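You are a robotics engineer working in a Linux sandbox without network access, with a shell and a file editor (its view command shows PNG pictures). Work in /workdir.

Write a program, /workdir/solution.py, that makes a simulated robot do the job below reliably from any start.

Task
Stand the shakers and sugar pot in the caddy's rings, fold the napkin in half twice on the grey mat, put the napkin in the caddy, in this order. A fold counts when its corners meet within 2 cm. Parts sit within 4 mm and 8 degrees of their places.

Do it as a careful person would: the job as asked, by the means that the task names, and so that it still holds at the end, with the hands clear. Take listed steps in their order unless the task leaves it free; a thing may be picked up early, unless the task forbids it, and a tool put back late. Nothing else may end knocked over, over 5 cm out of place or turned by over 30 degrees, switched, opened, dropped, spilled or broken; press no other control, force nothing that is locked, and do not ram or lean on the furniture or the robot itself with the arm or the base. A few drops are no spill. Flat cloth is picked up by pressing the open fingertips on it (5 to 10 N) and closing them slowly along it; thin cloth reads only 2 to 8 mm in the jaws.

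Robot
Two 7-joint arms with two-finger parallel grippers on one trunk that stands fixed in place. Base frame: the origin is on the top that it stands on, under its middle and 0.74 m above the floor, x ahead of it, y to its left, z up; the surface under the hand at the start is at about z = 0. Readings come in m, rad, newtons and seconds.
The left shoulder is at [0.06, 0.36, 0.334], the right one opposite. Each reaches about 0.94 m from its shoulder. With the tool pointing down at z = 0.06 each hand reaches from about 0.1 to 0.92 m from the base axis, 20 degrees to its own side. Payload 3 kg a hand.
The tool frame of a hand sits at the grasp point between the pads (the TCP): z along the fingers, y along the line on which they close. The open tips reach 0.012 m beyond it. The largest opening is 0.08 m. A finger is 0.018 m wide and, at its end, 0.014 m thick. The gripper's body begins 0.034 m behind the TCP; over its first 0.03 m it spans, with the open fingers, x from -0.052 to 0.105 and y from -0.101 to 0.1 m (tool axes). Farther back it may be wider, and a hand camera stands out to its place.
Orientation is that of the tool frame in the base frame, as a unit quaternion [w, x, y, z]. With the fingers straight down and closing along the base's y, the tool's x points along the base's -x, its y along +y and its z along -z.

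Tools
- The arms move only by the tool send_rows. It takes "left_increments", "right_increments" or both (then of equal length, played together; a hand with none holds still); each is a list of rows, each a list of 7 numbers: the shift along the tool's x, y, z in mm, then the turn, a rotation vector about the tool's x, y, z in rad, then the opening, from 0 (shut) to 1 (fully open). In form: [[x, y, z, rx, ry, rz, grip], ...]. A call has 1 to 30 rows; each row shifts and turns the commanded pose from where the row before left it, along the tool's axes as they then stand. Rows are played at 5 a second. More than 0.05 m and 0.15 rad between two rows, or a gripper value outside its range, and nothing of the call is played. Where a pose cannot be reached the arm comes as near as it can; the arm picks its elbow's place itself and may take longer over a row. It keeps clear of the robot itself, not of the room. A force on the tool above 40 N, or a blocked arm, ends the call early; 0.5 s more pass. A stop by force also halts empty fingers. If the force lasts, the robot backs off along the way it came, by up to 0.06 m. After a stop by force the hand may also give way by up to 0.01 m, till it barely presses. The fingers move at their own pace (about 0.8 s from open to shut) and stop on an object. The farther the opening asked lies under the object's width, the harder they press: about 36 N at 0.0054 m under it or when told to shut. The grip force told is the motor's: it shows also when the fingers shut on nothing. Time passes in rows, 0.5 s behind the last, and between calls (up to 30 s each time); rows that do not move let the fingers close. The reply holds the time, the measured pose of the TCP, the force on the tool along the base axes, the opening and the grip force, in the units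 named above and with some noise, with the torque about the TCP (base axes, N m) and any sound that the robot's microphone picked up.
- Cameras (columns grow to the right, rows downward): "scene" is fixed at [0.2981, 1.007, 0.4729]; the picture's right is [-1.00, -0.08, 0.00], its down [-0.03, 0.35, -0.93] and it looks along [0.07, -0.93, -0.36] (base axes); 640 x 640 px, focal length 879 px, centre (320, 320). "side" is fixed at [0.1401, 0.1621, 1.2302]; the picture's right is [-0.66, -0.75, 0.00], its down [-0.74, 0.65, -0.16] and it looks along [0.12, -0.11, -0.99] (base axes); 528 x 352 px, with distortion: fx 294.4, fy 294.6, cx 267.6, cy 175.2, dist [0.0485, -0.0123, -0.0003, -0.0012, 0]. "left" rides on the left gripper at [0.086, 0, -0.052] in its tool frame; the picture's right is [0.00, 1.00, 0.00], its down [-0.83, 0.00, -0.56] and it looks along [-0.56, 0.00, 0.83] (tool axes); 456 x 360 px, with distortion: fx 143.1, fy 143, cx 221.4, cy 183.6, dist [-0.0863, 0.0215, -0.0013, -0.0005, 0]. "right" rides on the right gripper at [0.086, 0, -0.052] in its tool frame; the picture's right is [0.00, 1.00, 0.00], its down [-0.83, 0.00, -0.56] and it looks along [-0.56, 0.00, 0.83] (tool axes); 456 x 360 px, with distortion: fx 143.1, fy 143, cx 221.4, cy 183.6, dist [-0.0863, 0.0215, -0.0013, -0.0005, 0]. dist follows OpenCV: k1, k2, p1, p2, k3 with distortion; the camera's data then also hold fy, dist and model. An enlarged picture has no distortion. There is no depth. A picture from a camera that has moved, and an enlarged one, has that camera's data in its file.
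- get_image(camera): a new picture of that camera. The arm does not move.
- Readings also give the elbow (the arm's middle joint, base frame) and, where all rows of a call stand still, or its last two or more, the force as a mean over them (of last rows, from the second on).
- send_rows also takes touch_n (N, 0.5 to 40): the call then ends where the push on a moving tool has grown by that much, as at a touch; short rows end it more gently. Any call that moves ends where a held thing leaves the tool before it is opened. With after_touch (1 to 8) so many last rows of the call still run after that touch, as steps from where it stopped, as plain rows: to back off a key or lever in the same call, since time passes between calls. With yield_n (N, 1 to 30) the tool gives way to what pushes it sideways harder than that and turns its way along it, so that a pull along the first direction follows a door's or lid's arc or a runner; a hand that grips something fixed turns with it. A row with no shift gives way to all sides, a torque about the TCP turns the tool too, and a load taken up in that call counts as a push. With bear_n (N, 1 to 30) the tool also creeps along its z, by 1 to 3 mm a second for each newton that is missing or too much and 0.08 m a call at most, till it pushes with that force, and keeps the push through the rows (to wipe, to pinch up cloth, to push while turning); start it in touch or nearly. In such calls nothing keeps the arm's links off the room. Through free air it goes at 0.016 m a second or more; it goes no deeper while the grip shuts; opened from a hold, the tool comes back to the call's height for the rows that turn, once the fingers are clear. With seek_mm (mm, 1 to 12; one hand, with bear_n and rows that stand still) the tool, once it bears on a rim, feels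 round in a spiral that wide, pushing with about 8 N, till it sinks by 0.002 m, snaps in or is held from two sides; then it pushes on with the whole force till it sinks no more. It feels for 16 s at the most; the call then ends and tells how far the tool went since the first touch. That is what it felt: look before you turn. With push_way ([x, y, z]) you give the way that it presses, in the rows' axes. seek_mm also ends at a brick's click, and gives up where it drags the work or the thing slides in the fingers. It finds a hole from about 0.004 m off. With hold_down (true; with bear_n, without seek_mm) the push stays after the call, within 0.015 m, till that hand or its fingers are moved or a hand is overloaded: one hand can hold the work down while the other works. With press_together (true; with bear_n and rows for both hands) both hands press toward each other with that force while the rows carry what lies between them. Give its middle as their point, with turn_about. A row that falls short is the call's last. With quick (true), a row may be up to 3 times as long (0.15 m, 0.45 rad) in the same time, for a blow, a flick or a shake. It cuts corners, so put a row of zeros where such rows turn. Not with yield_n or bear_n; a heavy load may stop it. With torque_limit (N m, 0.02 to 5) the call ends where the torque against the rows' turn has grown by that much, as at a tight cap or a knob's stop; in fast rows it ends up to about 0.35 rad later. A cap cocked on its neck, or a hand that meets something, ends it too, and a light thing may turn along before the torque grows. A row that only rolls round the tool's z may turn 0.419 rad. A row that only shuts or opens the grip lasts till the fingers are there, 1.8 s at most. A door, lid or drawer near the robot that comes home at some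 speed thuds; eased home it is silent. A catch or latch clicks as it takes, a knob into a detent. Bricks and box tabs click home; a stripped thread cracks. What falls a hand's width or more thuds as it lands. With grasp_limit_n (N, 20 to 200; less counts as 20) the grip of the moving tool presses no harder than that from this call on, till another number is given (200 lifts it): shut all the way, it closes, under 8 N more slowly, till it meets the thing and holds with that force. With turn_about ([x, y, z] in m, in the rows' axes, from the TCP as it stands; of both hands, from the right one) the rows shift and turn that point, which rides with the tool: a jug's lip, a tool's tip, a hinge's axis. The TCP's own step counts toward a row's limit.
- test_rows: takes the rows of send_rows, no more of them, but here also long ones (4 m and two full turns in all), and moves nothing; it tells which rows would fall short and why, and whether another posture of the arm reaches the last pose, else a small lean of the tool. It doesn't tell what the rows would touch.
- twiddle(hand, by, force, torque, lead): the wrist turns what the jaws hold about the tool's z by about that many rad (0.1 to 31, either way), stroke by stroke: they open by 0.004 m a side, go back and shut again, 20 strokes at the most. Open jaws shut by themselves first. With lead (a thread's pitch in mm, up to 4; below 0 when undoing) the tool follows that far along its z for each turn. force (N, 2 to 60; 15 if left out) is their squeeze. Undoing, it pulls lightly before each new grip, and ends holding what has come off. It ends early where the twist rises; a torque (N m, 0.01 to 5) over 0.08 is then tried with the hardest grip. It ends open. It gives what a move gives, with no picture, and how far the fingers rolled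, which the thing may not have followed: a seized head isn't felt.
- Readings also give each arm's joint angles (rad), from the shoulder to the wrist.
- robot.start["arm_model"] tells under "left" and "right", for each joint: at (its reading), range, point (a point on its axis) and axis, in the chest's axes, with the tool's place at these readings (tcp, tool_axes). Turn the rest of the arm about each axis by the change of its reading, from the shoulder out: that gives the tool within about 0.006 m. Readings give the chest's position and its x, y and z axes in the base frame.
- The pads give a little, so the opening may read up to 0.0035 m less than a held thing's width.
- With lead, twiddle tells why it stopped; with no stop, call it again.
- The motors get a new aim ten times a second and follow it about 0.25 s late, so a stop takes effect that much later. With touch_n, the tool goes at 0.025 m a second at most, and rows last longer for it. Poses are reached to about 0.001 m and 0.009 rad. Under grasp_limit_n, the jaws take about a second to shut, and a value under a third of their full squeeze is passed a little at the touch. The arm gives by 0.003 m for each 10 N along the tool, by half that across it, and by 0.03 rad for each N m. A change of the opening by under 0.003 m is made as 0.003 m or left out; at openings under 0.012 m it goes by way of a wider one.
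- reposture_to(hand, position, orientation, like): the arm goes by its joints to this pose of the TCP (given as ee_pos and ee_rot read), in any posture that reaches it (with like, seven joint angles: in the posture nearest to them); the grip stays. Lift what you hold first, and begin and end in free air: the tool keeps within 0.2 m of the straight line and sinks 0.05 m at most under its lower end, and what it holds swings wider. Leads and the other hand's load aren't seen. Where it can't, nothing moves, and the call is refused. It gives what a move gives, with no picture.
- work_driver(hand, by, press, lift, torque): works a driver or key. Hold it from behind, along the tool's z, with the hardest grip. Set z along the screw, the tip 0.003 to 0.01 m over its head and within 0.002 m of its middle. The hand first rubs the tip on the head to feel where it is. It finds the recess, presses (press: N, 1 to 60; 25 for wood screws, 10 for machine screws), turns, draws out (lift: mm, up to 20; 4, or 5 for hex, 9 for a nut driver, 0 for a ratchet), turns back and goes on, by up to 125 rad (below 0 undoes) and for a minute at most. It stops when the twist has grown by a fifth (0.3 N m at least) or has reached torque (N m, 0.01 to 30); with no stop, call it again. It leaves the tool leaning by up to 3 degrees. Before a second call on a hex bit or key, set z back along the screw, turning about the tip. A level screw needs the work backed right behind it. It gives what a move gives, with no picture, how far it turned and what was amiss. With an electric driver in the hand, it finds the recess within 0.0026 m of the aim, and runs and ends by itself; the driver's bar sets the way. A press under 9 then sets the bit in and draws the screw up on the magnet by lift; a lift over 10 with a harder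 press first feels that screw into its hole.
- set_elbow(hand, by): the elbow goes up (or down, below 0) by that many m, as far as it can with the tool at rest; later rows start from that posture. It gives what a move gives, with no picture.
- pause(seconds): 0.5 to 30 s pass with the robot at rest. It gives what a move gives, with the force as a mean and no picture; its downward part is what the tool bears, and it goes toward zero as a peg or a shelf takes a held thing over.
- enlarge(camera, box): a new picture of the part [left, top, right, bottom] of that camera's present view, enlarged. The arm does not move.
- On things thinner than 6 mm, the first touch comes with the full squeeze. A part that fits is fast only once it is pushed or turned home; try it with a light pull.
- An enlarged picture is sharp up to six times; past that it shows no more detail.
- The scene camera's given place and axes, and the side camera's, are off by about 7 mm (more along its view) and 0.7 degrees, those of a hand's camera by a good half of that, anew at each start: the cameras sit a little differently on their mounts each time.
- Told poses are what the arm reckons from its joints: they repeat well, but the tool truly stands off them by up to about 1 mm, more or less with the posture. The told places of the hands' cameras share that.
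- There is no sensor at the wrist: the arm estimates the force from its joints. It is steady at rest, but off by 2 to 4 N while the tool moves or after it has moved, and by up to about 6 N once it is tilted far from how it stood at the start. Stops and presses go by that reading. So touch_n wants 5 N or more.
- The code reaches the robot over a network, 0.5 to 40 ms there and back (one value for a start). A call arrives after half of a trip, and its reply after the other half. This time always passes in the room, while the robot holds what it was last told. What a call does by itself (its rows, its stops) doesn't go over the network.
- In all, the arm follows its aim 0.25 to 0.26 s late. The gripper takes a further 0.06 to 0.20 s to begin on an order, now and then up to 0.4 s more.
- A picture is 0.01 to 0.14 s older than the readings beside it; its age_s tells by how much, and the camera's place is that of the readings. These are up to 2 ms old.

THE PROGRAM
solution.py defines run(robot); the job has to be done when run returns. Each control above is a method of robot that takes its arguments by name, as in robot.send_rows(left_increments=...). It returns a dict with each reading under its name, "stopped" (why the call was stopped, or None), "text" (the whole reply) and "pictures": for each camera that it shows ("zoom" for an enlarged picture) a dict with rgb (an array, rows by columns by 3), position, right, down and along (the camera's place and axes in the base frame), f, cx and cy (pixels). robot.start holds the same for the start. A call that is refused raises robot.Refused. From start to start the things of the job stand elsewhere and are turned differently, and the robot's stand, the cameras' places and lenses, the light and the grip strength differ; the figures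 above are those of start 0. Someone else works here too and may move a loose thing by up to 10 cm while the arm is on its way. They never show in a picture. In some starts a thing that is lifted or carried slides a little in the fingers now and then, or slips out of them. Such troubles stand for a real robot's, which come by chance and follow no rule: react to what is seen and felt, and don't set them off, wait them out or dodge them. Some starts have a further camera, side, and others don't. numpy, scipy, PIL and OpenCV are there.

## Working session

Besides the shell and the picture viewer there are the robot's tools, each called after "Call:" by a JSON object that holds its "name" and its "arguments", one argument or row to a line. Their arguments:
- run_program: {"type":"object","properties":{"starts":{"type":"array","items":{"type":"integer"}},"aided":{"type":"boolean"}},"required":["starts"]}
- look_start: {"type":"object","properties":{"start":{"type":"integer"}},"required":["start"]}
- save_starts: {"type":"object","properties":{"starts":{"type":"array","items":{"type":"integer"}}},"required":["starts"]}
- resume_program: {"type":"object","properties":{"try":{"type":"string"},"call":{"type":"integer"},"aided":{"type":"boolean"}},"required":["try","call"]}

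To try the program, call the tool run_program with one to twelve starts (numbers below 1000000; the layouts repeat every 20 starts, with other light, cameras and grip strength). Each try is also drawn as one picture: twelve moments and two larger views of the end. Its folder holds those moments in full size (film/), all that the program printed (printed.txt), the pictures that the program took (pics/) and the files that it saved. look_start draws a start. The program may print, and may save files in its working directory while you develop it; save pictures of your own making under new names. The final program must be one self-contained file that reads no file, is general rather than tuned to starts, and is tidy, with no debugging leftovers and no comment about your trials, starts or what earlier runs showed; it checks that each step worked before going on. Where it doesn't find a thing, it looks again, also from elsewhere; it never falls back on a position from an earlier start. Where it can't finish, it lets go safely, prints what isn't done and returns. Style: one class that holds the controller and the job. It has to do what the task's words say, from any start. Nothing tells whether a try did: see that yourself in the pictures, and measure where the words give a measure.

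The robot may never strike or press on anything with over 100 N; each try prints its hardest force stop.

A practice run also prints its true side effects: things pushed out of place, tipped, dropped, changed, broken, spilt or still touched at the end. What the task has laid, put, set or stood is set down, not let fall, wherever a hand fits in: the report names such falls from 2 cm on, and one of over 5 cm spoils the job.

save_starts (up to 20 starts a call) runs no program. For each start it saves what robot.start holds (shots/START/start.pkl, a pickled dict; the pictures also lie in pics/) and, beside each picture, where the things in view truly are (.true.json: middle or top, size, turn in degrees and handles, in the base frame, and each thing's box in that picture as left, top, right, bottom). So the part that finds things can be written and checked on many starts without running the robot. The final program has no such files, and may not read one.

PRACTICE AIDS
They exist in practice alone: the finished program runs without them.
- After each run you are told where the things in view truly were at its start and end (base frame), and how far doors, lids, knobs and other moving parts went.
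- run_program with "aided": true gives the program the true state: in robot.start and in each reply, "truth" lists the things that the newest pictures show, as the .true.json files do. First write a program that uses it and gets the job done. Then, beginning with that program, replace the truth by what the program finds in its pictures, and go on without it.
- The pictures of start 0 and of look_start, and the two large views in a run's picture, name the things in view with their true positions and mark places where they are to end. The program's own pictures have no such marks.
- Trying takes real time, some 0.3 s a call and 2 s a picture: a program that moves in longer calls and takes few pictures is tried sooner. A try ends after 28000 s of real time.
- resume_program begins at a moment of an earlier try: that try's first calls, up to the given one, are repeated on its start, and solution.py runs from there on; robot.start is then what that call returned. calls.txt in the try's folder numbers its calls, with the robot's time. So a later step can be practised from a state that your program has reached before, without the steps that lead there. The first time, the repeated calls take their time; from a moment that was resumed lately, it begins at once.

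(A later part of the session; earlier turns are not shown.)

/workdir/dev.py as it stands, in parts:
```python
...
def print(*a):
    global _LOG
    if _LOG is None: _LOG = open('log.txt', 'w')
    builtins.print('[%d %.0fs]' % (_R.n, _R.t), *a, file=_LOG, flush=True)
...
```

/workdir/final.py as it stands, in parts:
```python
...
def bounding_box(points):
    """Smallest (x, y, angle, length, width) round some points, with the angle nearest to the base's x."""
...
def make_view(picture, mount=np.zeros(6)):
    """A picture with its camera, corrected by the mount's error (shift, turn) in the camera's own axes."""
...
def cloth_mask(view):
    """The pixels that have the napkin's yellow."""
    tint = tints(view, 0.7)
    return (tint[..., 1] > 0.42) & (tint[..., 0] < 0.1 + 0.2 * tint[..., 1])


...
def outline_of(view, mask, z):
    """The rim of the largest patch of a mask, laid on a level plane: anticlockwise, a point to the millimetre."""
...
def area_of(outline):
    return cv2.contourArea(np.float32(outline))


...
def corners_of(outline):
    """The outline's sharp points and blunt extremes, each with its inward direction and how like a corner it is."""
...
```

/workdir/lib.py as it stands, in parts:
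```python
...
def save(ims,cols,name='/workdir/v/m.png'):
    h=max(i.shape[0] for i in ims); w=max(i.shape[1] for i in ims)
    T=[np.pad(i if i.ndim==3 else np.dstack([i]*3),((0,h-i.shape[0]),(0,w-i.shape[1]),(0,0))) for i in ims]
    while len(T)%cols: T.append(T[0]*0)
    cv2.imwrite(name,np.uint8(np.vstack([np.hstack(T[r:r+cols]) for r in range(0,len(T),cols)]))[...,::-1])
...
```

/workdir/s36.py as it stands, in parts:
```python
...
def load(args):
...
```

Call:
{"name": "run_program", "arguments": {
  "starts": [212,213,214,215,216,217,218,219,220,221,222,223]
}}

```text
start 212: the program ran to its end; ended at 345 s after 168 calls; force stops 0; side effects: none; picture: runs/160_start212/film.png
truly, at the start (base frame, m): shaker middle [0.132, 0.253, 0.037], turned 100.0 degrees; shaker middle [0.294, 0.264, 0.037], turned 99.0 degrees; sugar pot middle [0.385, 0.342, 0.037], turned 108.0 degrees; napkin middle [0.276, 0.108, 0.014], its own corners [[0.219, 0.187, 0.001], [0.19, 0.031, 0.001], [0.351, 0.022, 0.001], [0.353, 0.205, 0.001]], 30% lying open; grey mat top [0.4, -0.285, 0.0], turned 90.0 degrees; caddy top [0.575, 0.125, 0.005], turned 90.0 degrees; caddy middle [0.544, 0.125, 0.013], turned 90.0 degrees
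truly, at the end (base frame, m): shaker middle [0.428, 0.202, 0.042], turned 40.0 degrees; shaker middle [0.427, 0.048, 0.042], turned 128.0 degrees; sugar pot middle [0.428, 0.124, 0.042], turned 108.0 degrees; napkin middle [0.589, 0.139, 0.011], its own corners [[0.524, 0.045, 0.01], [0.524, 0.048, 0.01], [0.518, 0.049, 0.015], [0.528, 0.055, 0.015]], 25% lying open; grey mat top [0.4, -0.285, 0.0], turned 90.0 degrees; caddy top [0.575, 0.125, 0.005], turned 90.0 degrees; pink t-shirt middle [0.287, -0.716, 0.033], its own corners (two of the hem, then the upper outer ends) [[0.271, -0.763, 0.001], [0.274, -0.698, 0.001], [0.27, -0.63, 0.001], [0.326, -0.78, 0.001]], the middle of its top edge [0.284, -0.672, 0.04], 18% lying open; folded purple t-shirt middle [0.541, -0.694, 0.052], turned -90.0 degrees; folded purple t-shirt middle [0.547, -0.7, 0.031], turned -89.0 degrees; folded purple t-shirt middle [0.55, -0.696, 0.01], turned -91.0 degrees

start 213: the program ran to its end; ended at 769 s after 361 calls; force stops 0; side effects: none; picture: runs/160_start213/film.png
truly, at the start (base frame, m): shaker middle [0.132, 0.218, 0.037], turned 95.0 degrees; shaker middle [0.311, 0.205, 0.037], turned 75.0 degrees; sugar pot middle [0.24, 0.234, 0.037], turned 127.0 degrees; napkin middle [0.226, 0.058, 0.014], its own corners [[0.169, 0.137, 0.001], [0.14, -0.019, 0.001], [0.301, -0.028, 0.001], [0.303, 0.155, 0.001]], 30% lying open; grey mat top [0.35, -0.335, 0.0], turned 90.0 degrees; caddy top [0.525, 0.075, 0.005], turned 90.0 degrees; caddy middle [0.494, 0.075, 0.013], turned 90.0 degrees
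truly, at the end (base frame, m): shaker middle [0.377, 0.152, 0.042], turned 20.0 degrees; shaker middle [0.378, -0.002, 0.042], turned 60.0 degrees; sugar pot middle [0.378, 0.076, 0.042], turned 109.0 degrees; napkin middle [0.457, -0.362, 0.007], its own corners [[0.339, -0.227, 0.004], [0.586, -0.427, 0.001], [0.616, -0.441, 0.001], [0.351, -0.268, 0.008]], 24% lying open; grey mat top [0.35, -0.335, 0.0], turned 90.0 degrees; caddy top [0.525, 0.075, 0.005], turned 90.0 degrees; folded purple t-shirt middle [0.491, -0.744, 0.052], turned -90.0 degrees; folded purple t-shirt middle [0.497, -0.75, 0.031], turned -89.0 degrees; pink t-shirt middle [0.237, -0.766, 0.033], its own corners (two of the hem, then the upper outer ends) [[0.221, -0.813, 0.001], [0.224, -0.748, 0.001], [0.22, -0.68, 0.001], [0.276, -0.83, 0.001]], the middle of its top edge [0.234, -0.722, 0.04], 18% lying open; folded purple t-shirt middle [0.5, -0.745, 0.01], turned -91.0 degrees
Trouble: stopped in row 5 (right hand): the held thing left the tool; the commanded pose is now the measured one
Trouble: stopped in row 5 (right hand): the held thing left the tool; the commanded pose is now the measured one
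Trouble: stopped in row 6 (left hand): the held thing left the tool; the commanded pose is now the measured one
Trouble: an arm fell short of its aim
Not done: the napkin isn't folded and in the caddy

start 214: the program ran to its end; ended at 349 s after 170 calls; force stops 0; side effects: none; picture: runs/160_start214/film.png
truly, at the start (base frame, m): shaker middle [0.303, 0.297, 0.037], turned 129.0 degrees; shaker middle [0.454, 0.289, 0.037], turned 73.0 degrees; sugar pot middle [0.379, 0.351, 0.037], turned 103.0 degrees; napkin middle [0.276, 0.108, 0.014], its own corners [[0.219, 0.187, 0.001], [0.19, 0.031, 0.001], [0.351, 0.022, 0.001], [0.353, 0.205, 0.001]], 30% lying open; grey mat top [0.4, -0.285, 0.0], turned 90.0 degrees; caddy top [0.575, 0.125, 0.005], turned 90.0 degrees; caddy middle [0.544, 0.125, 0.013], turned 90.0 degrees
truly, at the end (base frame, m): shaker middle [0.426, 0.203, 0.042], turned 114.0 degrees; shaker middle [0.427, 0.048, 0.042], turned 13.0 degrees; sugar pot middle [0.427, 0.125, 0.042], turned 104.0 degrees; napkin middle [0.579, 0.142, 0.011], its own corners [[0.505, 0.055, 0.007], [0.506, 0.066, 0.007], [0.498, 0.057, 0.011], [0.51, 0.062, 0.015]], 24% lying open; grey mat top [0.4, -0.285, 0.0], turned 90.0 degrees; caddy top [0.575, 0.125, 0.005], turned 90.0 degrees; pink t-shirt middle [0.287, -0.716, 0.033], its own corners (two of the hem, then the upper outer ends) [[0.271, -0.763, 0.001], [0.274, -0.698, 0.001], [0.27, -0.63, 0.001], [0.326, -0.78, 0.001]], the middle of its top edge [0.284, -0.672, 0.04], 18% lying open; folded purple t-shirt middle [0.541, -0.694, 0.052], turned -90.0 degrees; folded purple t-shirt middle [0.547, -0.7, 0.031], turned -89.0 degrees; folded purple t-shirt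 middle [0.55, -0.695, 0.01], turned -91.0 degrees

start 215: the program ran to its end; ended at 364 s after 174 calls; force stops 0; side effects: none; picture: runs/160_start215/film.png
truly, at the start (base frame, m): shaker middle [0.272, 0.299, 0.037], turned 95.0 degrees; shaker middle [0.355, 0.269, 0.037], turned 105.0 degrees; sugar pot middle [0.364, 0.353, 0.037], turned 104.0 degrees; napkin middle [0.276, 0.108, 0.014], its own corners [[0.219, 0.187, 0.001], [0.19, 0.031, 0.001], [0.351, 0.022, 0.001], [0.353, 0.205, 0.001]], 30% lying open; grey mat top [0.4, -0.285, 0.0], turned 90.0 degrees; caddy top [0.575, 0.125, 0.005], turned 90.0 degrees; caddy middle [0.544, 0.125, 0.013], turned 90.0 degrees
truly, at the end (base frame, m): shaker middle [0.428, 0.204, 0.042], turned 139.0 degrees; shaker middle [0.427, 0.047, 0.042], turned 30.0 degrees; sugar pot middle [0.427, 0.124, 0.042], turned 105.0 degrees; napkin middle [0.585, 0.132, 0.011], its own corners [[0.531, 0.038, 0.009], [0.524, 0.04, 0.008], [0.504, 0.062, 0.006], [0.516, 0.042, 0.011]], 25% lying open; grey mat top [0.4, -0.285, 0.0], turned 90.0 degrees; caddy top [0.575, 0.125, 0.005], turned 90.0 degrees; pink t-shirt middle [0.287, -0.716, 0.033], its own corners (two of the hem, then the upper outer ends) [[0.271, -0.763, 0.001], [0.274, -0.698, 0.001], [0.27, -0.63, 0.001], [0.326, -0.78, 0.001]], the middle of its top edge [0.284, -0.672, 0.04], 18% lying open; folded purple t-shirt middle [0.541, -0.694, 0.052], turned -90.0 degrees; folded purple t-shirt middle [0.547, -0.7, 0.031], turned -89.0 degrees; folded purple t-shirt middle [0.55, -0.696, 0.01], turned -91.0 degrees

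start 216: the program ran to its end; ended at 418 s after 189 calls; force stops 0; side effects: none; picture: runs/160_start216/film.png
truly, at the start (base frame, m): shaker middle [0.283, 0.231, 0.037], turned 97.0 degrees; shaker middle [0.336, 0.282, 0.037], turned 86.0 degrees; sugar pot middle [0.38, 0.358, 0.037], turned 58.0 degrees; napkin middle [0.276, 0.108, 0.014], its own corners [[0.219, 0.187, 0.001], [0.19, 0.031, 0.001], [0.351, 0.022, 0.001], [0.353, 0.205, 0.001]], 30% lying open; grey mat top [0.4, -0.285, 0.0], turned 90.0 degrees; caddy top [0.575, 0.125, 0.005], turned 90.0 degrees; caddy middle [0.544, 0.125, 0.013], turned 90.0 degrees
truly, at the end (base frame, m): shaker middle [0.428, 0.202, 0.042], turned 52.0 degrees; shaker middle [0.428, 0.048, 0.042], turned 70.0 degrees; sugar pot middle [0.427, 0.124, 0.042], turned 43.0 degrees; napkin middle [0.574, 0.14, 0.012], its own corners [[0.509, 0.052, 0.007], [0.503, 0.07, 0.006], [0.474, 0.074, 0.006], [0.484, 0.056, 0.007]], 26% lying open; grey mat top [0.4, -0.285, 0.0], turned 90.0 degrees; caddy top [0.575, 0.125, 0.005], turned 90.0 degrees; pink t-shirt middle [0.287, -0.716, 0.033], its own corners (two of the hem, then the upper outer ends) [[0.271, -0.763, 0.001], [0.274, -0.698, 0.001], [0.27, -0.63, 0.001], [0.326, -0.78, 0.001]], the middle of its top edge [0.284, -0.672, 0.04], 18% lying open; folded purple t-shirt middle [0.541, -0.694, 0.052], turned -90.0 degrees; folded purple t-shirt middle [0.547, -0.7, 0.031], turned -89.0 degrees; folded purple t-shirt middle [0.55, -0.695, 0.01], turned -91.0 degrees
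Not done: the napkin is in the caddy, but its corners seem 4.1 cm apart

start 217: the program ran to its end; ended at 353 s after 173 calls; force stops 0; side effects: none; picture: runs/160_start217/film.png
truly, at the start (base frame, m): shaker middle [0.285, 0.312, 0.037], turned 127.0 degrees; shaker middle [0.307, 0.252, 0.037], turned 102.0 degrees; sugar pot middle [0.408, 0.34, 0.037], turned 72.0 degrees; napkin middle [0.276, 0.108, 0.014], its own corners [[0.219, 0.187, 0.001], [0.19, 0.031, 0.001], [0.351, 0.022, 0.001], [0.353, 0.205, 0.001]], 30% lying open; grey mat top [0.4, -0.285, 0.0], turned 90.0 degrees; caddy top [0.575, 0.125, 0.005], turned 90.0 degrees; caddy middle [0.544, 0.125, 0.013], turned 90.0 degrees
truly, at the end (base frame, m): shaker middle [0.427, 0.203, 0.042], turned 172.0 degrees; shaker middle [0.427, 0.048, 0.042], turned 57.0 degrees; sugar pot middle [0.428, 0.124, 0.042], turned 72.0 degrees; napkin middle [0.582, 0.146, 0.012], its own corners [[0.507, 0.062, 0.008], [0.504, 0.07, 0.007], [0.497, 0.065, 0.011], [0.506, 0.072, 0.016]], 24% lying open; grey mat top [0.4, -0.285, 0.0], turned 90.0 degrees; caddy top [0.575, 0.125, 0.005], turned 90.0 degrees; pink t-shirt middle [0.287, -0.716, 0.033], its own corners (two of the hem, then the upper outer ends) [[0.271, -0.763, 0.001], [0.274, -0.698, 0.001], [0.27, -0.63, 0.001], [0.326, -0.78, 0.001]], the middle of its top edge [0.284, -0.672, 0.04], 18% lying open; folded purple t-shirt middle [0.541, -0.694, 0.052], turned -90.0 degrees; folded purple t-shirt middle [0.547, -0.7, 0.031], turned -89.0 degrees; folded purple t-shirt middle [0.55, -0.696, 0.01], turned -91.0 degrees

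start 218: the program ran to its end; ended at 386 s after 186 calls; force stops 0; side effects: none; picture: runs/160_start218/film.png
truly, at the start (base frame, m): shaker middle [0.084, 0.174, 0.037], turned 84.0 degrees; shaker middle [0.333, 0.239, 0.037], turned 96.0 degrees; sugar pot middle [0.33, 0.323, 0.037], turned 101.0 degrees; napkin middle [0.276, 0.108, 0.014], its own corners [[0.219, 0.187, 0.001], [0.19, 0.031, 0.001], [0.351, 0.022, 0.001], [0.353, 0.205, 0.001]], 30% lying open; grey mat top [0.4, -0.285, 0.0], turned 90.0 degrees; caddy top [0.575, 0.125, 0.005], turned 90.0 degrees; caddy middle [0.544, 0.125, 0.013], turned 90.0 degrees
truly, at the end (base frame, m): shaker middle [0.427, 0.203, 0.042], turned 38.0 degrees; shaker middle [0.427, 0.047, 0.042], turned 81.0 degrees; sugar pot middle [0.427, 0.125, 0.042], turned 43.0 degrees; napkin middle [0.584, 0.15, 0.01], its own corners [[0.512, 0.061, 0.006], [0.515, 0.066, 0.007], [0.502, 0.063, 0.01], [0.51, 0.068, 0.012]], 26% lying open; grey mat top [0.4, -0.285, 0.0], turned 90.0 degrees; caddy top [0.575, 0.125, 0.005], turned 90.0 degrees; pink t-shirt middle [0.287, -0.716, 0.033], its own corners (two of the hem, then the upper outer ends) [[0.271, -0.763, 0.001], [0.274, -0.698, 0.001], [0.27, -0.63, 0.001], [0.326, -0.78, 0.001]], the middle of its top edge [0.284, -0.672, 0.04], 18% lying open; folded purple t-shirt middle [0.541, -0.694, 0.052], turned -90.0 degrees; folded purple t-shirt middle [0.547, -0.7, 0.031], turned -89.0 degrees; folded purple t-shirt middle [0.55, -0.696, 0.01], turned -91.0 degrees
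Trouble: the sugar pot wasn't caught

start 219: the program ran to its end; ended at 361 s after 177 calls; force stops 0; side effects: none; picture: runs/160_start219/film.png
truly, at the start (base frame, m): shaker middle [0.257, 0.33, 0.037], turned 62.0 degrees; shaker middle [0.253, 0.26, 0.037], turned 97.0 degrees; sugar pot middle [0.366, 0.325, 0.037], turned 73.0 degrees; napkin middle [0.276, 0.108, 0.014], its own corners [[0.219, 0.187, 0.001], [0.19, 0.031, 0.001], [0.351, 0.022, 0.001], [0.353, 0.205, 0.001]], 30% lying open; grey mat top [0.4, -0.285, 0.0], turned 90.0 degrees; caddy top [0.575, 0.125, 0.005], turned 90.0 degrees; caddy middle [0.544, 0.125, 0.013], turned 90.0 degrees
truly, at the end (base frame, m): shaker middle [0.428, 0.048, 0.042], turned 77.0 degrees; shaker middle [0.428, 0.202, 0.042], turned 172.0 degrees; sugar pot middle [0.428, 0.124, 0.042], turned 58.0 degrees; napkin middle [0.58, 0.146, 0.012], its own corners [[0.503, 0.059, 0.008], [0.501, 0.069, 0.007], [0.497, 0.065, 0.012], [0.507, 0.068, 0.017]], 24% lying open; grey mat top [0.4, -0.285, 0.0], turned 90.0 degrees; caddy top [0.575, 0.125, 0.005], turned 90.0 degrees; pink t-shirt middle [0.287, -0.716, 0.033], its own corners (two of the hem, then the upper outer ends) [[0.271, -0.763, 0.001], [0.274, -0.698, 0.001], [0.27, -0.63, 0.001], [0.326, -0.78, 0.001]], the middle of its top edge [0.284, -0.672, 0.04], 18% lying open; folded purple t-shirt middle [0.541, -0.694, 0.052], turned -90.0 degrees; folded purple t-shirt middle [0.547, -0.7, 0.031], turned -89.0 degrees; folded purple t-shirt middle [0.55, -0.695, 0.01], turned -91.0 degrees

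start 220: the program ran to its end; ended at 352 s after 170 calls; force stops 0; side effects: none; picture: runs/160_start220/film.png
truly, at the start (base frame, m): shaker middle [0.137, 0.21, 0.037], turned 102.0 degrees; shaker middle [0.464, 0.287, 0.037], turned 108.0 degrees; sugar pot middle [0.249, 0.316, 0.037], turned 91.0 degrees; napkin middle [0.276, 0.108, 0.014], its own corners [[0.219, 0.187, 0.001], [0.19, 0.031, 0.001], [0.351, 0.022, 0.001], [0.353, 0.205, 0.001]], 30% lying open; grey mat top [0.4, -0.285, 0.0], turned 90.0 degrees; caddy top [0.575, 0.125, 0.005], turned 90.0 degrees; caddy middle [0.544, 0.125, 0.013], turned 90.0 degrees
truly, at the end (base frame, m): shaker middle [0.428, 0.204, 0.042], turned 72.0 degrees; shaker middle [0.428, 0.047, 0.042], turned 64.0 degrees; sugar pot middle [0.427, 0.125, 0.042], turned 1.0 degrees; napkin middle [0.577, 0.146, 0.012], its own corners [[0.498, 0.063, 0.007], [0.498, 0.073, 0.007], [0.492, 0.068, 0.009], [0.5, 0.07, 0.011]], 24% lying open; grey mat top [0.4, -0.285, 0.0], turned 90.0 degrees; caddy top [0.575, 0.125, 0.005], turned 90.0 degrees; pink t-shirt middle [0.287, -0.716, 0.033], its own corners (two of the hem, then the upper outer ends) [[0.271, -0.763, 0.001], [0.274, -0.698, 0.001], [0.27, -0.63, 0.001], [0.326, -0.78, 0.001]], the middle of its top edge [0.284, -0.672, 0.04], 18% lying open; folded purple t-shirt middle [0.541, -0.694, 0.052], turned -90.0 degrees; folded purple t-shirt middle [0.547, -0.7, 0.031], turned -89.0 degrees; folded purple t-shirt middle [0.55, -0.695, 0.01], turned -91.0 degrees

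start 221: the program ran to its end; ended at 352 s after 171 calls; force stops 0; side effects: none; picture: runs/160_start221/film.png
truly, at the start (base frame, m): shaker middle [0.232, 0.28, 0.037], turned 112.0 degrees; shaker middle [0.421, 0.312, 0.037], turned 122.0 degrees; sugar pot middle [0.34, 0.346, 0.037], turned 117.0 degrees; napkin middle [0.276, 0.108, 0.014], its own corners [[0.219, 0.187, 0.001], [0.19, 0.031, 0.001], [0.351, 0.022, 0.001], [0.353, 0.205, 0.001]], 30% lying open; grey mat top [0.4, -0.285, 0.0], turned 90.0 degrees; caddy top [0.575, 0.125, 0.005], turned 90.0 degrees; caddy middle [0.544, 0.125, 0.013], turned 90.0 degrees
truly, at the end (base frame, m): shaker middle [0.429, 0.203, 0.042], turned 158.0 degrees; shaker middle [0.428, 0.048, 0.042], turned 77.0 degrees; sugar pot middle [0.427, 0.125, 0.042], turned 102.0 degrees; napkin middle [0.585, 0.139, 0.011], its own corners [[0.514, 0.047, 0.011], [0.511, 0.062, 0.006], [0.504, 0.056, 0.012], [0.514, 0.056, 0.011]], 25% lying open; grey mat top [0.4, -0.285, 0.0], turned 90.0 degrees; caddy top [0.575, 0.125, 0.005], turned 90.0 degrees; pink t-shirt middle [0.287, -0.716, 0.033], its own corners (two of the hem, then the upper outer ends) [[0.271, -0.763, 0.001], [0.274, -0.698, 0.001], [0.27, -0.63, 0.001], [0.326, -0.78, 0.001]], the middle of its top edge [0.284, -0.672, 0.04], 18% lying open; folded purple t-shirt middle [0.541, -0.694, 0.052], turned -90.0 degrees; folded purple t-shirt middle [0.547, -0.7, 0.031], turned -89.0 degrees; folded purple t-shirt middle [0.55, -0.696, 0.01], turned -91.0 degrees

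start 222: the program ran to its end; ended at 376 s after 179 calls; force stops 0; side effects: none; picture: runs/160_start222/film.png
truly, at the start (base frame, m): shaker middle [0.093, 0.122, 0.037], turned 121.0 degrees; shaker middle [0.362, 0.236, 0.037], turned 91.0 degrees; sugar pot middle [0.284, 0.255, 0.037], turned 125.0 degrees; napkin middle [0.276, 0.108, 0.014], its own corners [[0.219, 0.187, 0.001], [0.19, 0.031, 0.001], [0.351, 0.022, 0.001], [0.353, 0.205, 0.001]], 30% lying open; grey mat top [0.4, -0.285, 0.0], turned 90.0 degrees; caddy top [0.575, 0.125, 0.005], turned 90.0 degrees; caddy middle [0.544, 0.125, 0.013], turned 90.0 degrees
truly, at the end (base frame, m): shaker middle [0.427, 0.204, 0.042], turned -59.0 degrees; shaker middle [0.428, 0.047, 0.042], turned 61.0 degrees; sugar pot middle [0.427, 0.126, 0.042], turned 65.0 degrees; napkin middle [0.587, 0.147, 0.013], its own corners [[0.519, 0.053, 0.007], [0.52, 0.066, 0.007], [0.515, 0.055, 0.01], [0.527, 0.058, 0.013]], 24% lying open; grey mat top [0.4, -0.285, 0.0], turned 90.0 degrees; caddy top [0.575, 0.125, 0.005], turned 90.0 degrees; pink t-shirt middle [0.287, -0.716, 0.033], its own corners (two of the hem, then the upper outer ends) [[0.271, -0.763, 0.001], [0.274, -0.698, 0.001], [0.27, -0.63, 0.001], [0.326, -0.78, 0.001]], the middle of its top edge [0.284, -0.672, 0.04], 18% lying open; folded purple t-shirt middle [0.541, -0.694, 0.052], turned -90.0 degrees; folded purple t-shirt middle [0.547, -0.7, 0.031], turned -89.0 degrees; folded purple t-shirt middle [0.55, -0.695, 0.01], turned -91.0 degrees

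start 223: the program ran to its end; ended at 404 s after 186 calls; force stops 0; side effects: none; picture: runs/160_start223/film.png
truly, at the start (base frame, m): shaker middle [0.132, 0.166, 0.037], turned 78.0 degrees; shaker middle [0.346, 0.255, 0.037], turned 122.0 degrees; sugar pot middle [0.369, 0.358, 0.037], turned 122.0 degrees; napkin middle [0.276, 0.108, 0.014], its own corners [[0.219, 0.187, 0.001], [0.19, 0.031, 0.001], [0.351, 0.022, 0.001], [0.353, 0.205, 0.001]], 30% lying open; grey mat top [0.4, -0.285, 0.0], turned 90.0 degrees; caddy top [0.575, 0.125, 0.005], turned 90.0 degrees; caddy middle [0.544, 0.125, 0.013], turned 90.0 degrees
truly, at the end (base frame, m): shaker middle [0.429, 0.202, 0.042], turned 48.0 degrees; shaker middle [0.428, 0.048, 0.042], turned 92.0 degrees; sugar pot middle [0.428, 0.124, 0.042], turned 122.0 degrees; napkin middle [0.579, 0.144, 0.011], its own corners [[0.509, 0.054, 0.007], [0.512, 0.063, 0.007], [0.488, 0.071, 0.006], [0.496, 0.06, 0.006]], 25% lying open; grey mat top [0.4, -0.285, 0.0], turned 90.0 degrees; caddy top [0.575, 0.125, 0.005], turned 90.0 degrees; pink t-shirt middle [0.287, -0.716, 0.033], its own corners (two of the hem, then the upper outer ends) [[0.271, -0.763, 0.001], [0.274, -0.698, 0.001], [0.27, -0.63, 0.001], [0.326, -0.78, 0.001]], the middle of its top edge [0.284, -0.672, 0.04], 18% lying open; folded purple t-shirt middle [0.541, -0.694, 0.052], turned -90.0 degrees; folded purple t-shirt middle [0.547, -0.7, 0.031], turned -89.0 degrees; folded purple t-shirt middle [0.55, -0.695, 0.01], turned -91.0 degrees
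Not done: the napkin is in the caddy, but its corners seem 2.8 cm apart
```

```bash
cd /workdir; cp final.py fallback_160.py; for s in 215 216 223; do tail -62 runs/160_start$s/calls.txt | awk '{printf "%s:%s ",$1,substr($4,1,4)}'; echo; ls runs/160_start$s/pics | grep png | tail -22 | tr '\n' ' '; echo; done; cat runs/160_start213/printed.txt; ls runs/160_start213/pics | wc -l
```

```text
113:send 114:send 115:send 116:send 117:send 118:repo 119:send 120:send 121:send 122:send 123:send 124:enla 125:test 126:send 127:enla 128:enla 129:send 130:send 131:send 132:enla 133:send 134:send 135:send 136:send 137:send 138:send 139:send 140:send 141:send 142:repo 143:send 144:enla 145:send 146:repo 147:test 148:send 149:enla 150:send 151:send 152:send 153:send 154:send 155:send 156:send 157:send 158:send 159:repo 160:send 161:enla 162:send 163:enla 164:send 165:send 166:send 167:enla 168:send 169:send 170:send 171:enla 172:send 173:enla 174:send 
075_zoom.png 081_zoom.png 082_zoom.png 084_zoom.png 093_zoom.png 103_zoom.png 122_zoom.png 126_zoom.png 127_zoom.png 132_zoom.png 133_zoom.png 152_zoom.png 156_zoom.png 157_zoom.png 161_zoom.png 176_zoom.png 181_zoom.png 195_zoom.png 197_zoom.png 202_zoom.png 207_zoom.png 209_zoom.png 
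128:send 129:send 130:send 131:enla 132:send 133:send 134:send 135:send 136:send 137:send 138:send 139:send 140:send 141:repo 142:send 143:enla 144:send 145:repo 146:test 147:send 148:enla 149:send 150:send 151:send 152:send 153:send 154:send 155:send 156:send 157:send 158:repo 159:send 160:enla 161:send 162:enla 163:send 164:send 165:send 166:enla 167:send 168:send 169:send 170:enla 171:send 172:send 173:send 174:enla 175:send 176:send 177:send 178:enla 179:send 180:send 181:send 182:enla 183:send 184:send 185:send 186:enla 187:send 188:enla 189:send 
091_zoom.png 101_zoom.png 120_zoom.png 124_zoom.png 125_zoom.png 130_zoom.png 131_zoom.png 150_zoom.png 154_zoom.png 155_zoom.png 159_zoom.png 174_zoom.png 179_zoom.png 193_zoom.png 195_zoom.png 200_zoom.png 205_zoom.png 209_zoom.png 214_zoom.png 219_zoom.png 223_zoom.png 225_zoom.png 
125:test 126:send 127:enla 128:enla 129:send 130:send 131:send 132:enla 133:send 134:send 135:send 136:send 137:send 138:send 139:send 140:send 141:send 142:repo 143:send 144:enla 145:send 146:repo 147:test 148:send 149:enla 150:send 151:send 152:send 153:send 154:send 155:send 156:send 157:send 158:send 159:repo 160:send 161:enla 162:send 163:enla 164:send 165:send 166:send 167:enla 168:send 169:send 170:send 171:enla 172:send 173:send 174:send 175:enla 176:send 177:send 178:send 179:enla 180:send 181:send 182:send 183:enla 184:send 185:enla 186:send 
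082_zoom.png 091_zoom.png 101_zoom.png 120_zoom.png 124_zoom.png 125_zoom.png 130_zoom.png 131_zoom.png 152_zoom.png 155_zoom.png 156_zoom.png 161_zoom.png 175_zoom.png 181_zoom.png 195_zoom.png 197_zoom.png 201_zoom.png 206_zoom.png 211_zoom.png 215_zoom.png 220_zoom.png 222_zoom.png 
Trouble: stopped in row 5 (right hand): the held thing left the tool; the commanded pose is now the measured one
Trouble: stopped in row 5 (right hand): the held thing left the tool; the commanded pose is now the measured one
Trouble: stopped in row 6 (left hand): the held thing left the tool; the commanded pose is now the measured one
Trouble: an arm fell short of its aim
Not done: the napkin isn't folded and in the caddy
124
```

View /workdir/runs/160_start213/film.png

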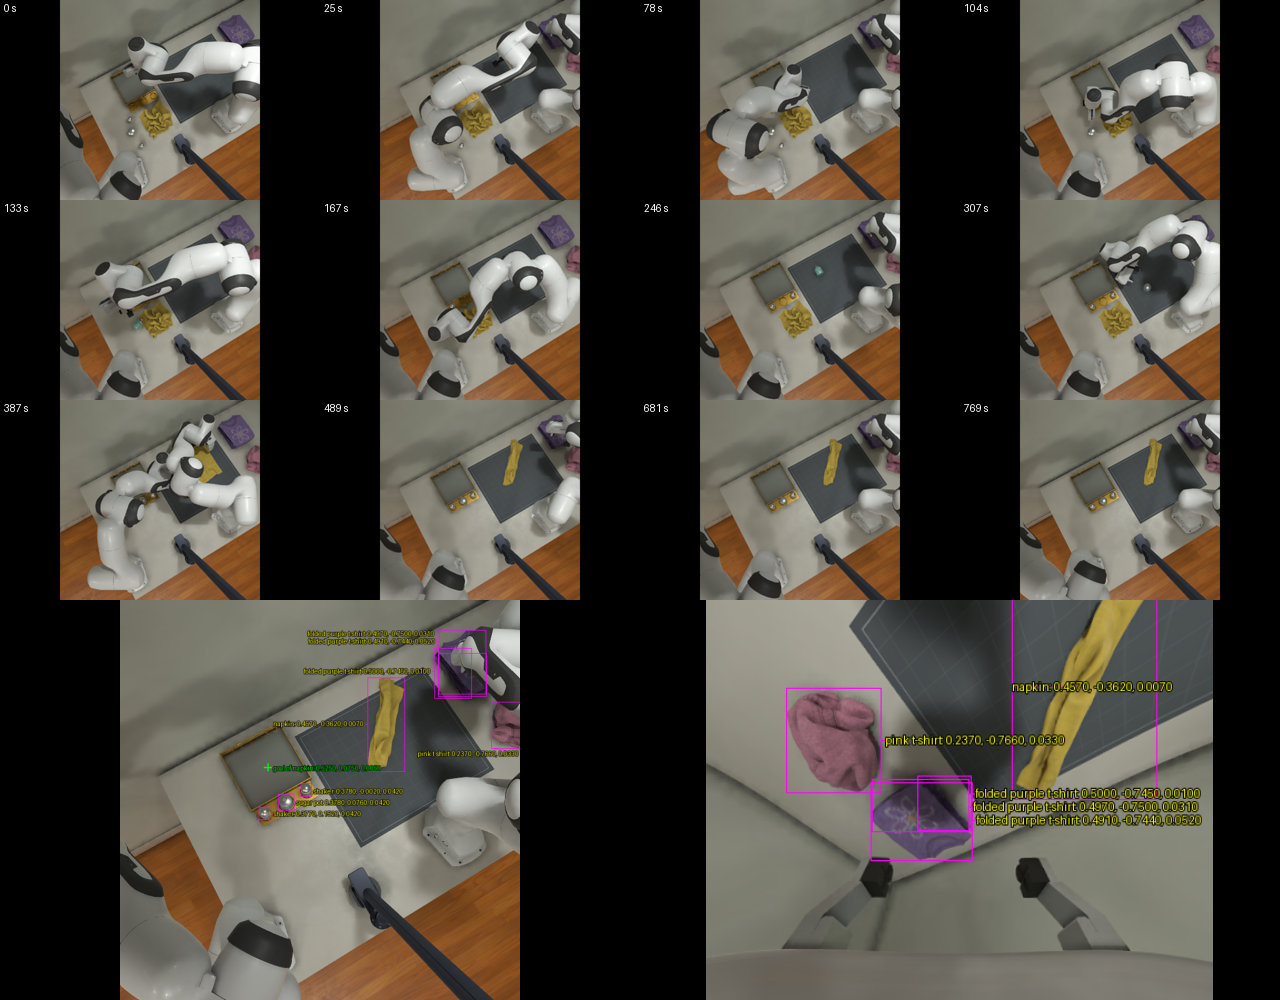

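```bash
cd /workdir; python3 - <<'EOF'
import glob
from PIL import Image, ImageDraw
W=Image.new('RGB',(5*360,4*290))
rows={215:[157,161,176,181,197],216:[155,159,174,179,195],223:[156,161,175,181,197]}
for r,(s,ns) in enumerate(rows.items()):
    for c,n in enumerate(ns):
        im=Image.open(f'runs/160_start{s}/pics/{n:03d}_zoom.png').convert('RGB'); im.thumbnail((360,290)); ImageDraw.Draw(im).text((4,4),f'{s} {n}',fill='white'); W.paste(im,(c*360,r*290))
fs=sorted(glob.glob('runs/160_start213/pics/*_zoom.png')); print([f[-12:-9] for f in fs])
for c,f in enumerate([fs[-20],fs[-18],fs[-17],fs[-15],fs[-1]]):
    im=Image.open(f).convert('RGB'); im.thumbnail((360,290)); ImageDraw.Draw(im).text((4,4),f[-12:],fill='white'); W.paste(im,(c*360,3*290))
W.save('m_160.png')
EOF
sed -n 199,248p src/80_napkin.py; awk '$2>370 && $2<520' runs/160_start213/calls.txt | awk '{printf "%s:%s:%s ",$1,$2,substr($4,1,4)}'
```

```text
['003', '006', '008', '011', '016', '019', '024', '025', '028', '030', '034', '038', '044', '051', '052', '057', '063', '069', '070', '074', '086', '089', '092', '104', '106', '110', '123', '136', '146', '148', '151', '155', '158', '169', '182', '187', '191', '197', '204', '205', '208', '216', '235', '263', '271', '282', '290', '301', '310', '322', '331', '341', '350', '362', '370', '381', '390', '400']

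    def novelty(self, point):
        return -0.35 * sum(length(point - place) < 0.04 for place in self.tried)

    def slide_plan(self, corners):
        """A hand, its grip at a corner and a place far from the napkin to which it can slide that corner."""
        ways = (-1,) if self.napkin[1] > self.on_mat(0.0, 0.0)[1] else (-1, 1)
        places = ((0.535 - self.mat[0], 0.4), (-0.04, 0.42), (0.1, 0.1), (-0.08, 0.08))
        goals = [self.on_mat(*place) for place in places]
        for goal in sorted(goals, key=lambda place: -length(place - self.napkin)):
            leading = sorted(corners, key=lambda c: c.inward @ unit(goal - c.point) - c.merit - self.novelty(c.point))
            for corner, hand, way in product(leading, HANDS[::-1], ways):
                grip = self.edge_grip(hand, corner, way, (1, -1), margin=SLIDE_MARGIN)
                if grip and self.reaches(hand, at(goal, 0.02), grip.rotation):
                    self.tried.append(corner.point)
                    return hand, grip, goal
        raise RuntimeError("no corner of the napkin can be reached")

    def slide_across(self, corners):
        """Press the shut fingertips on a corner and slide the napkin by it to the other side of the mat."""
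        hand, grip, goal = self.slide_plan(corners)
        self.park(OTHER[hand])
        self.hover({hand: grip})
        self.bend_wrist(hand)
        grip = shifted(grip, -0.015)
        self.carry({hand: grip}, [(0.0, z) for z in (0.06, 0.06, 0.04, 0.02, 0.008, 0.003, 0.0005, 0.0005)], 0.045)
        way = [grip.place + (goal - grip.place) * [part ** 2, part] for part in np.linspace(0.2, 1, 5)]
        self.move({hand: [waypoint(grip._replace(place=place), 0.0, 0.0005) for place in way]}, 0.02)
        self.napkin, self.tried = goal - 0.2 * unit(goal - grip.place), []
        self.lift_hands([hand])

    def corner_pair(self, corners, rim, flat):
        """The two corners likeliest to be neighbours, and grips for both hands at them; None if there are none."""
        pairs = []
        for first in corners:
            for second in corners:
                span = length(second.point - first.point)
                way = 1 if (second.index - first.index) % rim < rim / 2 else -1
                if 0.21 < span < NAPKIN + 0.035 and unit(second.point - first.point) @ unit([1.0, -1.0]) > -0.35:
                    margin = FOLD_MARGIN if flat else MARGIN
                    apart = np.interp(span - 2 * margin, (0.194, 0.254), (0.2, 0.0))
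                    merit = sum(corner.merit + self.novelty(corner.point) * (not flat) for corner in (first, second))
                    merit += 3 * min(span, NAPKIN) + (second.point - first.point)[0] / span
                    for lean in (0.0, 0.25):
                        grips = {"left": self.edge_grip("left", first, way, (1,), (-apart - lean, 0.0, 0.25), margin),
                                 "right": self.edge_grip("right", second, -way, (-1,), (apart, 0.25, -0.2), margin)}
                        if all(grips.values()):
                            pairs.append((merit - 0.1 * lean, [first.point, second.point], grips))
        pairs.sort(key=lambda pair: -pair[0])
        return next((pair[1:] for pair in pairs if self.approach(pair[-1])), None)
197:372.5:send 198:374.2:repo 199:377.1:send 200:377.1:enla 201:377.1:test 202:377.1:test 203:377.1:test 204:377.1:test 205:377.2:test 206:377.2:test 207:377.2:test 208:377.2:test 209:377.2:test 210:377.2:test 211:377.2:test 212:382.3:send 213:387.0:send 214:387.9:send 215:393.2:send 216:394.1:send 217:399.2:send 218:411.9:send 219:413.4:send 220:415.1:send 221:418.4:send 222:420.8:repo 223:424.5:send 224:430.0:repo 225:432.1:send 226:432.1:enla 227:432.1:test 228:437.8:send 229:439.9:send 230:444.4:send 231:445.9:send 232:450.8:send 233:450.8:enla 234:453.3:send 235:454.7:repo 236:454.7:test 237:460.4:send 238:462.5:send 239:465.2:send 240:466.9:send 241:470.8:send 242:473.4:send 243:473.4:enla 244:473.5:test 245:476.0:send 246:478.4:set_ 247:480.5:send 248:482.8:send 249:484.3:send 250:486.4:send 251:486.4:enla 252:488.6:send 253:493.2:repo 254:493.2:test 255:498.6:send 256:500.6:send 257:503.1:send 258:505.4:send 259:509.3:send 260:511.8:send 261:511.8:enla 262:511.8:test 263:516.5:send 264:519.2:set_ 
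```

View /workdir/m_160.png

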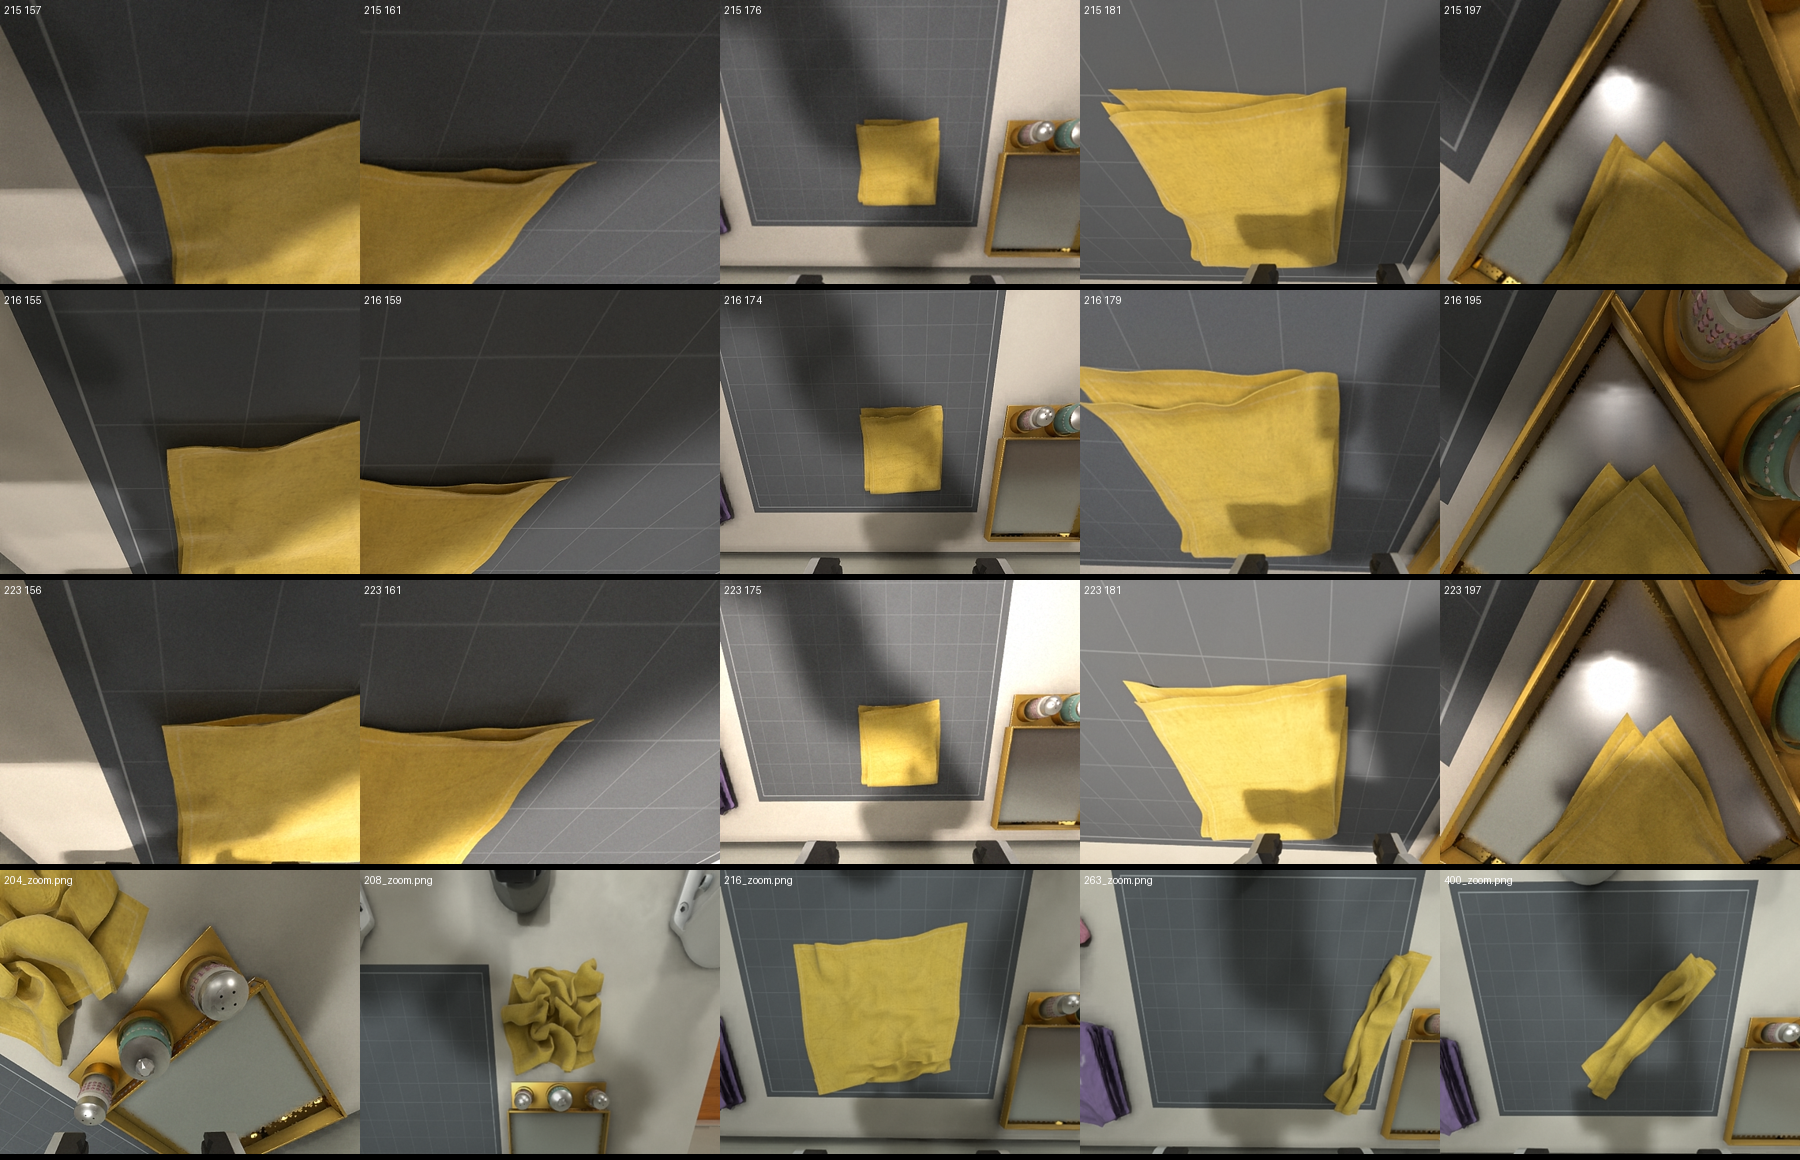

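```bash
cd /workdir; grep -n "fell short" -B32 -A3 src/60_ctrl.py; grep -n "def look(" -A22 src/60_ctrl.py; python3 - <<'EOF'
import json,numpy as np
from PIL import Image
import final as S
for n in (263,271,282,290,400):
    j=json.load(open(f'runs/160_start213/pics/{n}_zoom.json'))
    v={k:(np.array(x) if isinstance(x,list) else x) for k,x in j.items()}
    v['rgb']=np.array(Image.open(f'runs/160_start213/pics/{n}_zoom.png').convert('RGB'))
    try:
        o=S.outline_of(v,S.cloth_mask(v),0.005)
        print(n,round(S.area_of(o)/S.NAPKIN**2,2),np.round(S.bounding_box(o),3),[((c.point*1000).round().tolist(),round(c.merit,2)) for c in S.corners_of(o)])
    except Exception as e: print(n,repr(e),list(j))
EOF
cat runs/160_start213/pics/235_zoom.json | head -c 400
```

```text
50-        """
51-        now = {hand: (*self.pose(hand), self.opening[hand]) for hand in paths}
52-        rows, places = ({hand: [] for hand in paths} for _ in range(2))
53-        for leg in zip(*paths.values()):
54-            goal = {hand: [old if new is None else new for old, new in zip(now[hand], (*point, None, None))]
55-                    for hand, point in zip(paths, leg)}
56-            shift = {hand: goal[hand][0] - now[hand][0] for hand in paths}
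57-            swing = {hand: (now[hand][1].inv() * goal[hand][1]).as_rotvec() for hand in paths}
58-            count = int(np.ceil(max(max(length(shift[hand]) / step, length(swing[hand]) / turn, 1) for hand in paths)))
59-            for hand in paths:
60-                for k, opening in enumerate(np.linspace(now[hand][2], goal[hand][2], count + 1)[1:]):
61-                    rotation = now[hand][1] * Rotation.from_rotvec(swing[hand] * k / count)
62-                    rows[hand].append([*rotation.inv().apply(shift[hand]) * 1000 / count, *swing[hand] / count,
63-                                       np.clip(opening / FULL_OPENING, 0, 1)])
64-                    places[hand].append(now[hand][0] + shift[hand] * (k + 1) / count)
65-            now = goal
66-        return {hand: np.array(rows[hand]) for hand in paths}, places
67-
68-    def move(self, paths, step=0.045, turn=0.14, **options):
69-        """Play waypoints. Returns whether an asked-for touch ended the move; any other stop is an error."""
70-        rows, places = self.rows_for(paths, step, turn)
71-        for first in range(0, len(next(iter(rows.values()))), 30):
72-            part = {hand: rows[hand][first:first + 30] for hand in paths}
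73-            self.reading = self.robot.send_rows(**{hand + "_increments": part[hand].tolist() for hand in paths},
74-                                                **options)
75-            self.opening.update({hand: part[hand][-1, 6] * FULL_OPENING for hand in paths})
76-            stopped = self.reading["stopped"]
77-            if stopped and "as was asked" in stopped:
78-                return True
79-            if stopped:
80-                raise RuntimeError(stopped)
81-            if any(length(self.position(hand) - places[hand][first:first + 30][-1]) > 0.012 for hand in paths):
82:                raise RuntimeError("an arm fell short of its aim")
83-        return False
84-
85-    def route(self, hand, start, end, height):
150:    def look(self, hand, centre, half, top=0.0):
151-        """An enlarged view, by a hand's camera, of the box round a place on the table."""
152-        picture, position, rotation = self.lens[hand]
153-        points = np.array([at(centre[:2] + half * np.array([x, y]), z)
154-                           for x in (-1, 0, 1) for y in (-1, 0, 1) for z in (0.0, top)])
155-        as_at_start = position + (rotation * self.rotation(hand).inv()).apply(points - self.position(hand))
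156-        lens = make_view(picture)
157-        rays = np.clip((project(lens, as_at_start) - lens["centre"]) / lens["f"], -2, 2)
158-        square = (rays ** 2).sum(1, keepdims=True)
159-        distortion = 1 + picture["dist"][0] * square + picture["dist"][1] * square ** 2
160-        pixels = lens["centre"] + lens["f"] * rays * distortion
161-        size = np.array(picture["rgb"].shape[1::-1])
162-        low = np.clip(pixels.min(0), 0, size - 40)
163-        box = np.r_[low, np.clip(pixels.max(0), low + 40, size)]
164-        zoom = self.robot.enlarge(camera=hand, box=box.astype(int).tolist())["pictures"]["zoom"]
165-        return make_view(zoom, self.mount[hand])
166-
167-    def look_from_above(self, hand, centre, half, shift=(0.05, 0.0), yaw=0.0, pitch=0.3, top=0.0):
168-        self.travel(hand, at(centre[:2] + np.array(shift), 0.33), pointing_down(yaw, pitch), FULL_OPENING)
169-        return self.look(hand, centre, half, top)
170-
171-    def find_workplace(self):
172-        """Find the mat."""
263 KeyError('centre') ['position', 'right', 'down', 'along', 'f', 'cx', 'cy', 'age_s']
271 KeyError('centre') ['position', 'right', 'down', 'along', 'f', 'cx', 'cy', 'age_s']
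282 KeyError('centre') ['position', 'right', 'down', 'along', 'f', 'cx', 'cy', 'age_s']
290 KeyError('centre') ['position', 'right', 'down', 'along', 'f', 'cx', 'cy', 'age_s']
400 KeyError('centre') ['position', 'right', 'down', 'along', 'f', 'cx', 'cy', 'age_s']
{"position": [0.3765, -0.3318, 0.4053], "right": [0.0019, 1.0, -0.004], "down": [0.9552, -0.0005, 0.2962], "along": [0.2962, -0.0044, -0.9551], "f": 227.0, "cx": 227.3, "cy": 275.3, "age_s": 0.04}
```

```bash
cd /workdir; python3 - <<'EOF'
import json,numpy as np
from PIL import Image
import final as S
for n in (216,235,263,271,282,290,400):
    j=json.load(open(f'runs/160_start213/pics/{n}_zoom.json'))
    v={k:(np.array(x) if isinstance(x,list) else x) for k,x in j.items()}
    v['rgb']=np.array(Image.open(f'runs/160_start213/pics/{n}_zoom.png').convert('RGB'))
    v=S.make_view(v)
    o=S.outline_of(v,S.cloth_mask(v),0.005)
    print(n,round(S.area_of(o)/S.NAPKIN**2,2),np.round(S.bounding_box(o),3),[((c.point*1000).round().tolist(),round(c.merit,2)) for c in S.corners_of(o)])
EOF
sed -n 205,228p runs/160_start213/calls.txt
```

```text
216 0.79 [ 0.401 -0.323  0.104  0.297  0.347] [([268.0, -487.0], np.float64(0.74)), ([567.0, -476.0], np.float64(0.8)), ([506.0, -174.0], np.float64(0.78)), ([235.0, -165.0], np.float64(0.75))]
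235 0.81 [ 0.416 -0.34   0.12   0.297  0.348] [([285.0, -504.0], np.float64(0.84)), ([583.0, -495.0], np.float64(0.64)), ([521.0, -166.0], np.float64(0.83)), ([247.0, -185.0], np.float64(0.77))]
263 0.23 [ 0.416 -0.101 -0.313  0.351  0.096] [([540.0, -190.0], np.float64(0.53)), ([587.0, -108.0], np.float64(0.69)), ([258.0, -16.0], np.float64(0.91)), ([256.0, -83.0], 0.0)]
271 0.21 [ 0.456 -0.37  -0.734  0.343  0.098] [([328.0, -281.0], np.float64(0.25)), ([540.0, -503.0], np.float64(0.57)), ([599.0, -468.0], np.float64(0.34)), ([603.0, -436.0], np.float64(0.62)), ([362.0, -219.0], np.float64(0.87))]
282 0.22 [ 0.361 -0.27  -0.781  0.354  0.092] [([431.0, -404.0], np.float64(0.54)), ([513.0, -357.0], np.float64(0.71)), ([266.0, -113.0], np.float64(0.82)), ([233.0, -169.0], np.float64(0.16))]
290 0.22 [ 0.451 -0.367 -0.735  0.358  0.091] [([526.0, -497.0], np.float64(0.52)), ([598.0, -471.0], np.float64(0.29)), ([604.0, -444.0], np.float64(0.41)), ([345.0, -215.0], np.float64(0.74)), ([320.0, -273.0], 0.0)]
400 0.22 [ 0.371 -0.261 -0.708  0.362  0.093] [([450.0, -391.0], np.float64(0.57)), ([530.0, -338.0], np.float64(0.57)), ([256.0, -113.0], np.float64(0.66)), ([237.0, -169.0], np.float64(0.21))]
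205 377.2 s test_rows
206 377.2 s test_rows
207 377.2 s test_rows
208 377.2 s test_rows
209 377.2 s test_rows
210 377.2 s test_rows
211 377.2 s test_rows
212 382.3 s send_rows
213 387.0 s send_rows
214 387.9 s send_rows
215 393.2 s send_rows
216 394.1 s send_rows
217 399.2 s send_rows
218 411.9 s send_rows
219 413.4 s send_rows
220 415.1 s send_rows
221 418.4 s send_rows
222 420.8 s reposture_to
223 424.5 s send_rows
224 430.0 s reposture_to
225 432.1 s send_rows
226 432.1 s enlarge
227 432.1 s test_rows
228 437.8 s send_rows
```

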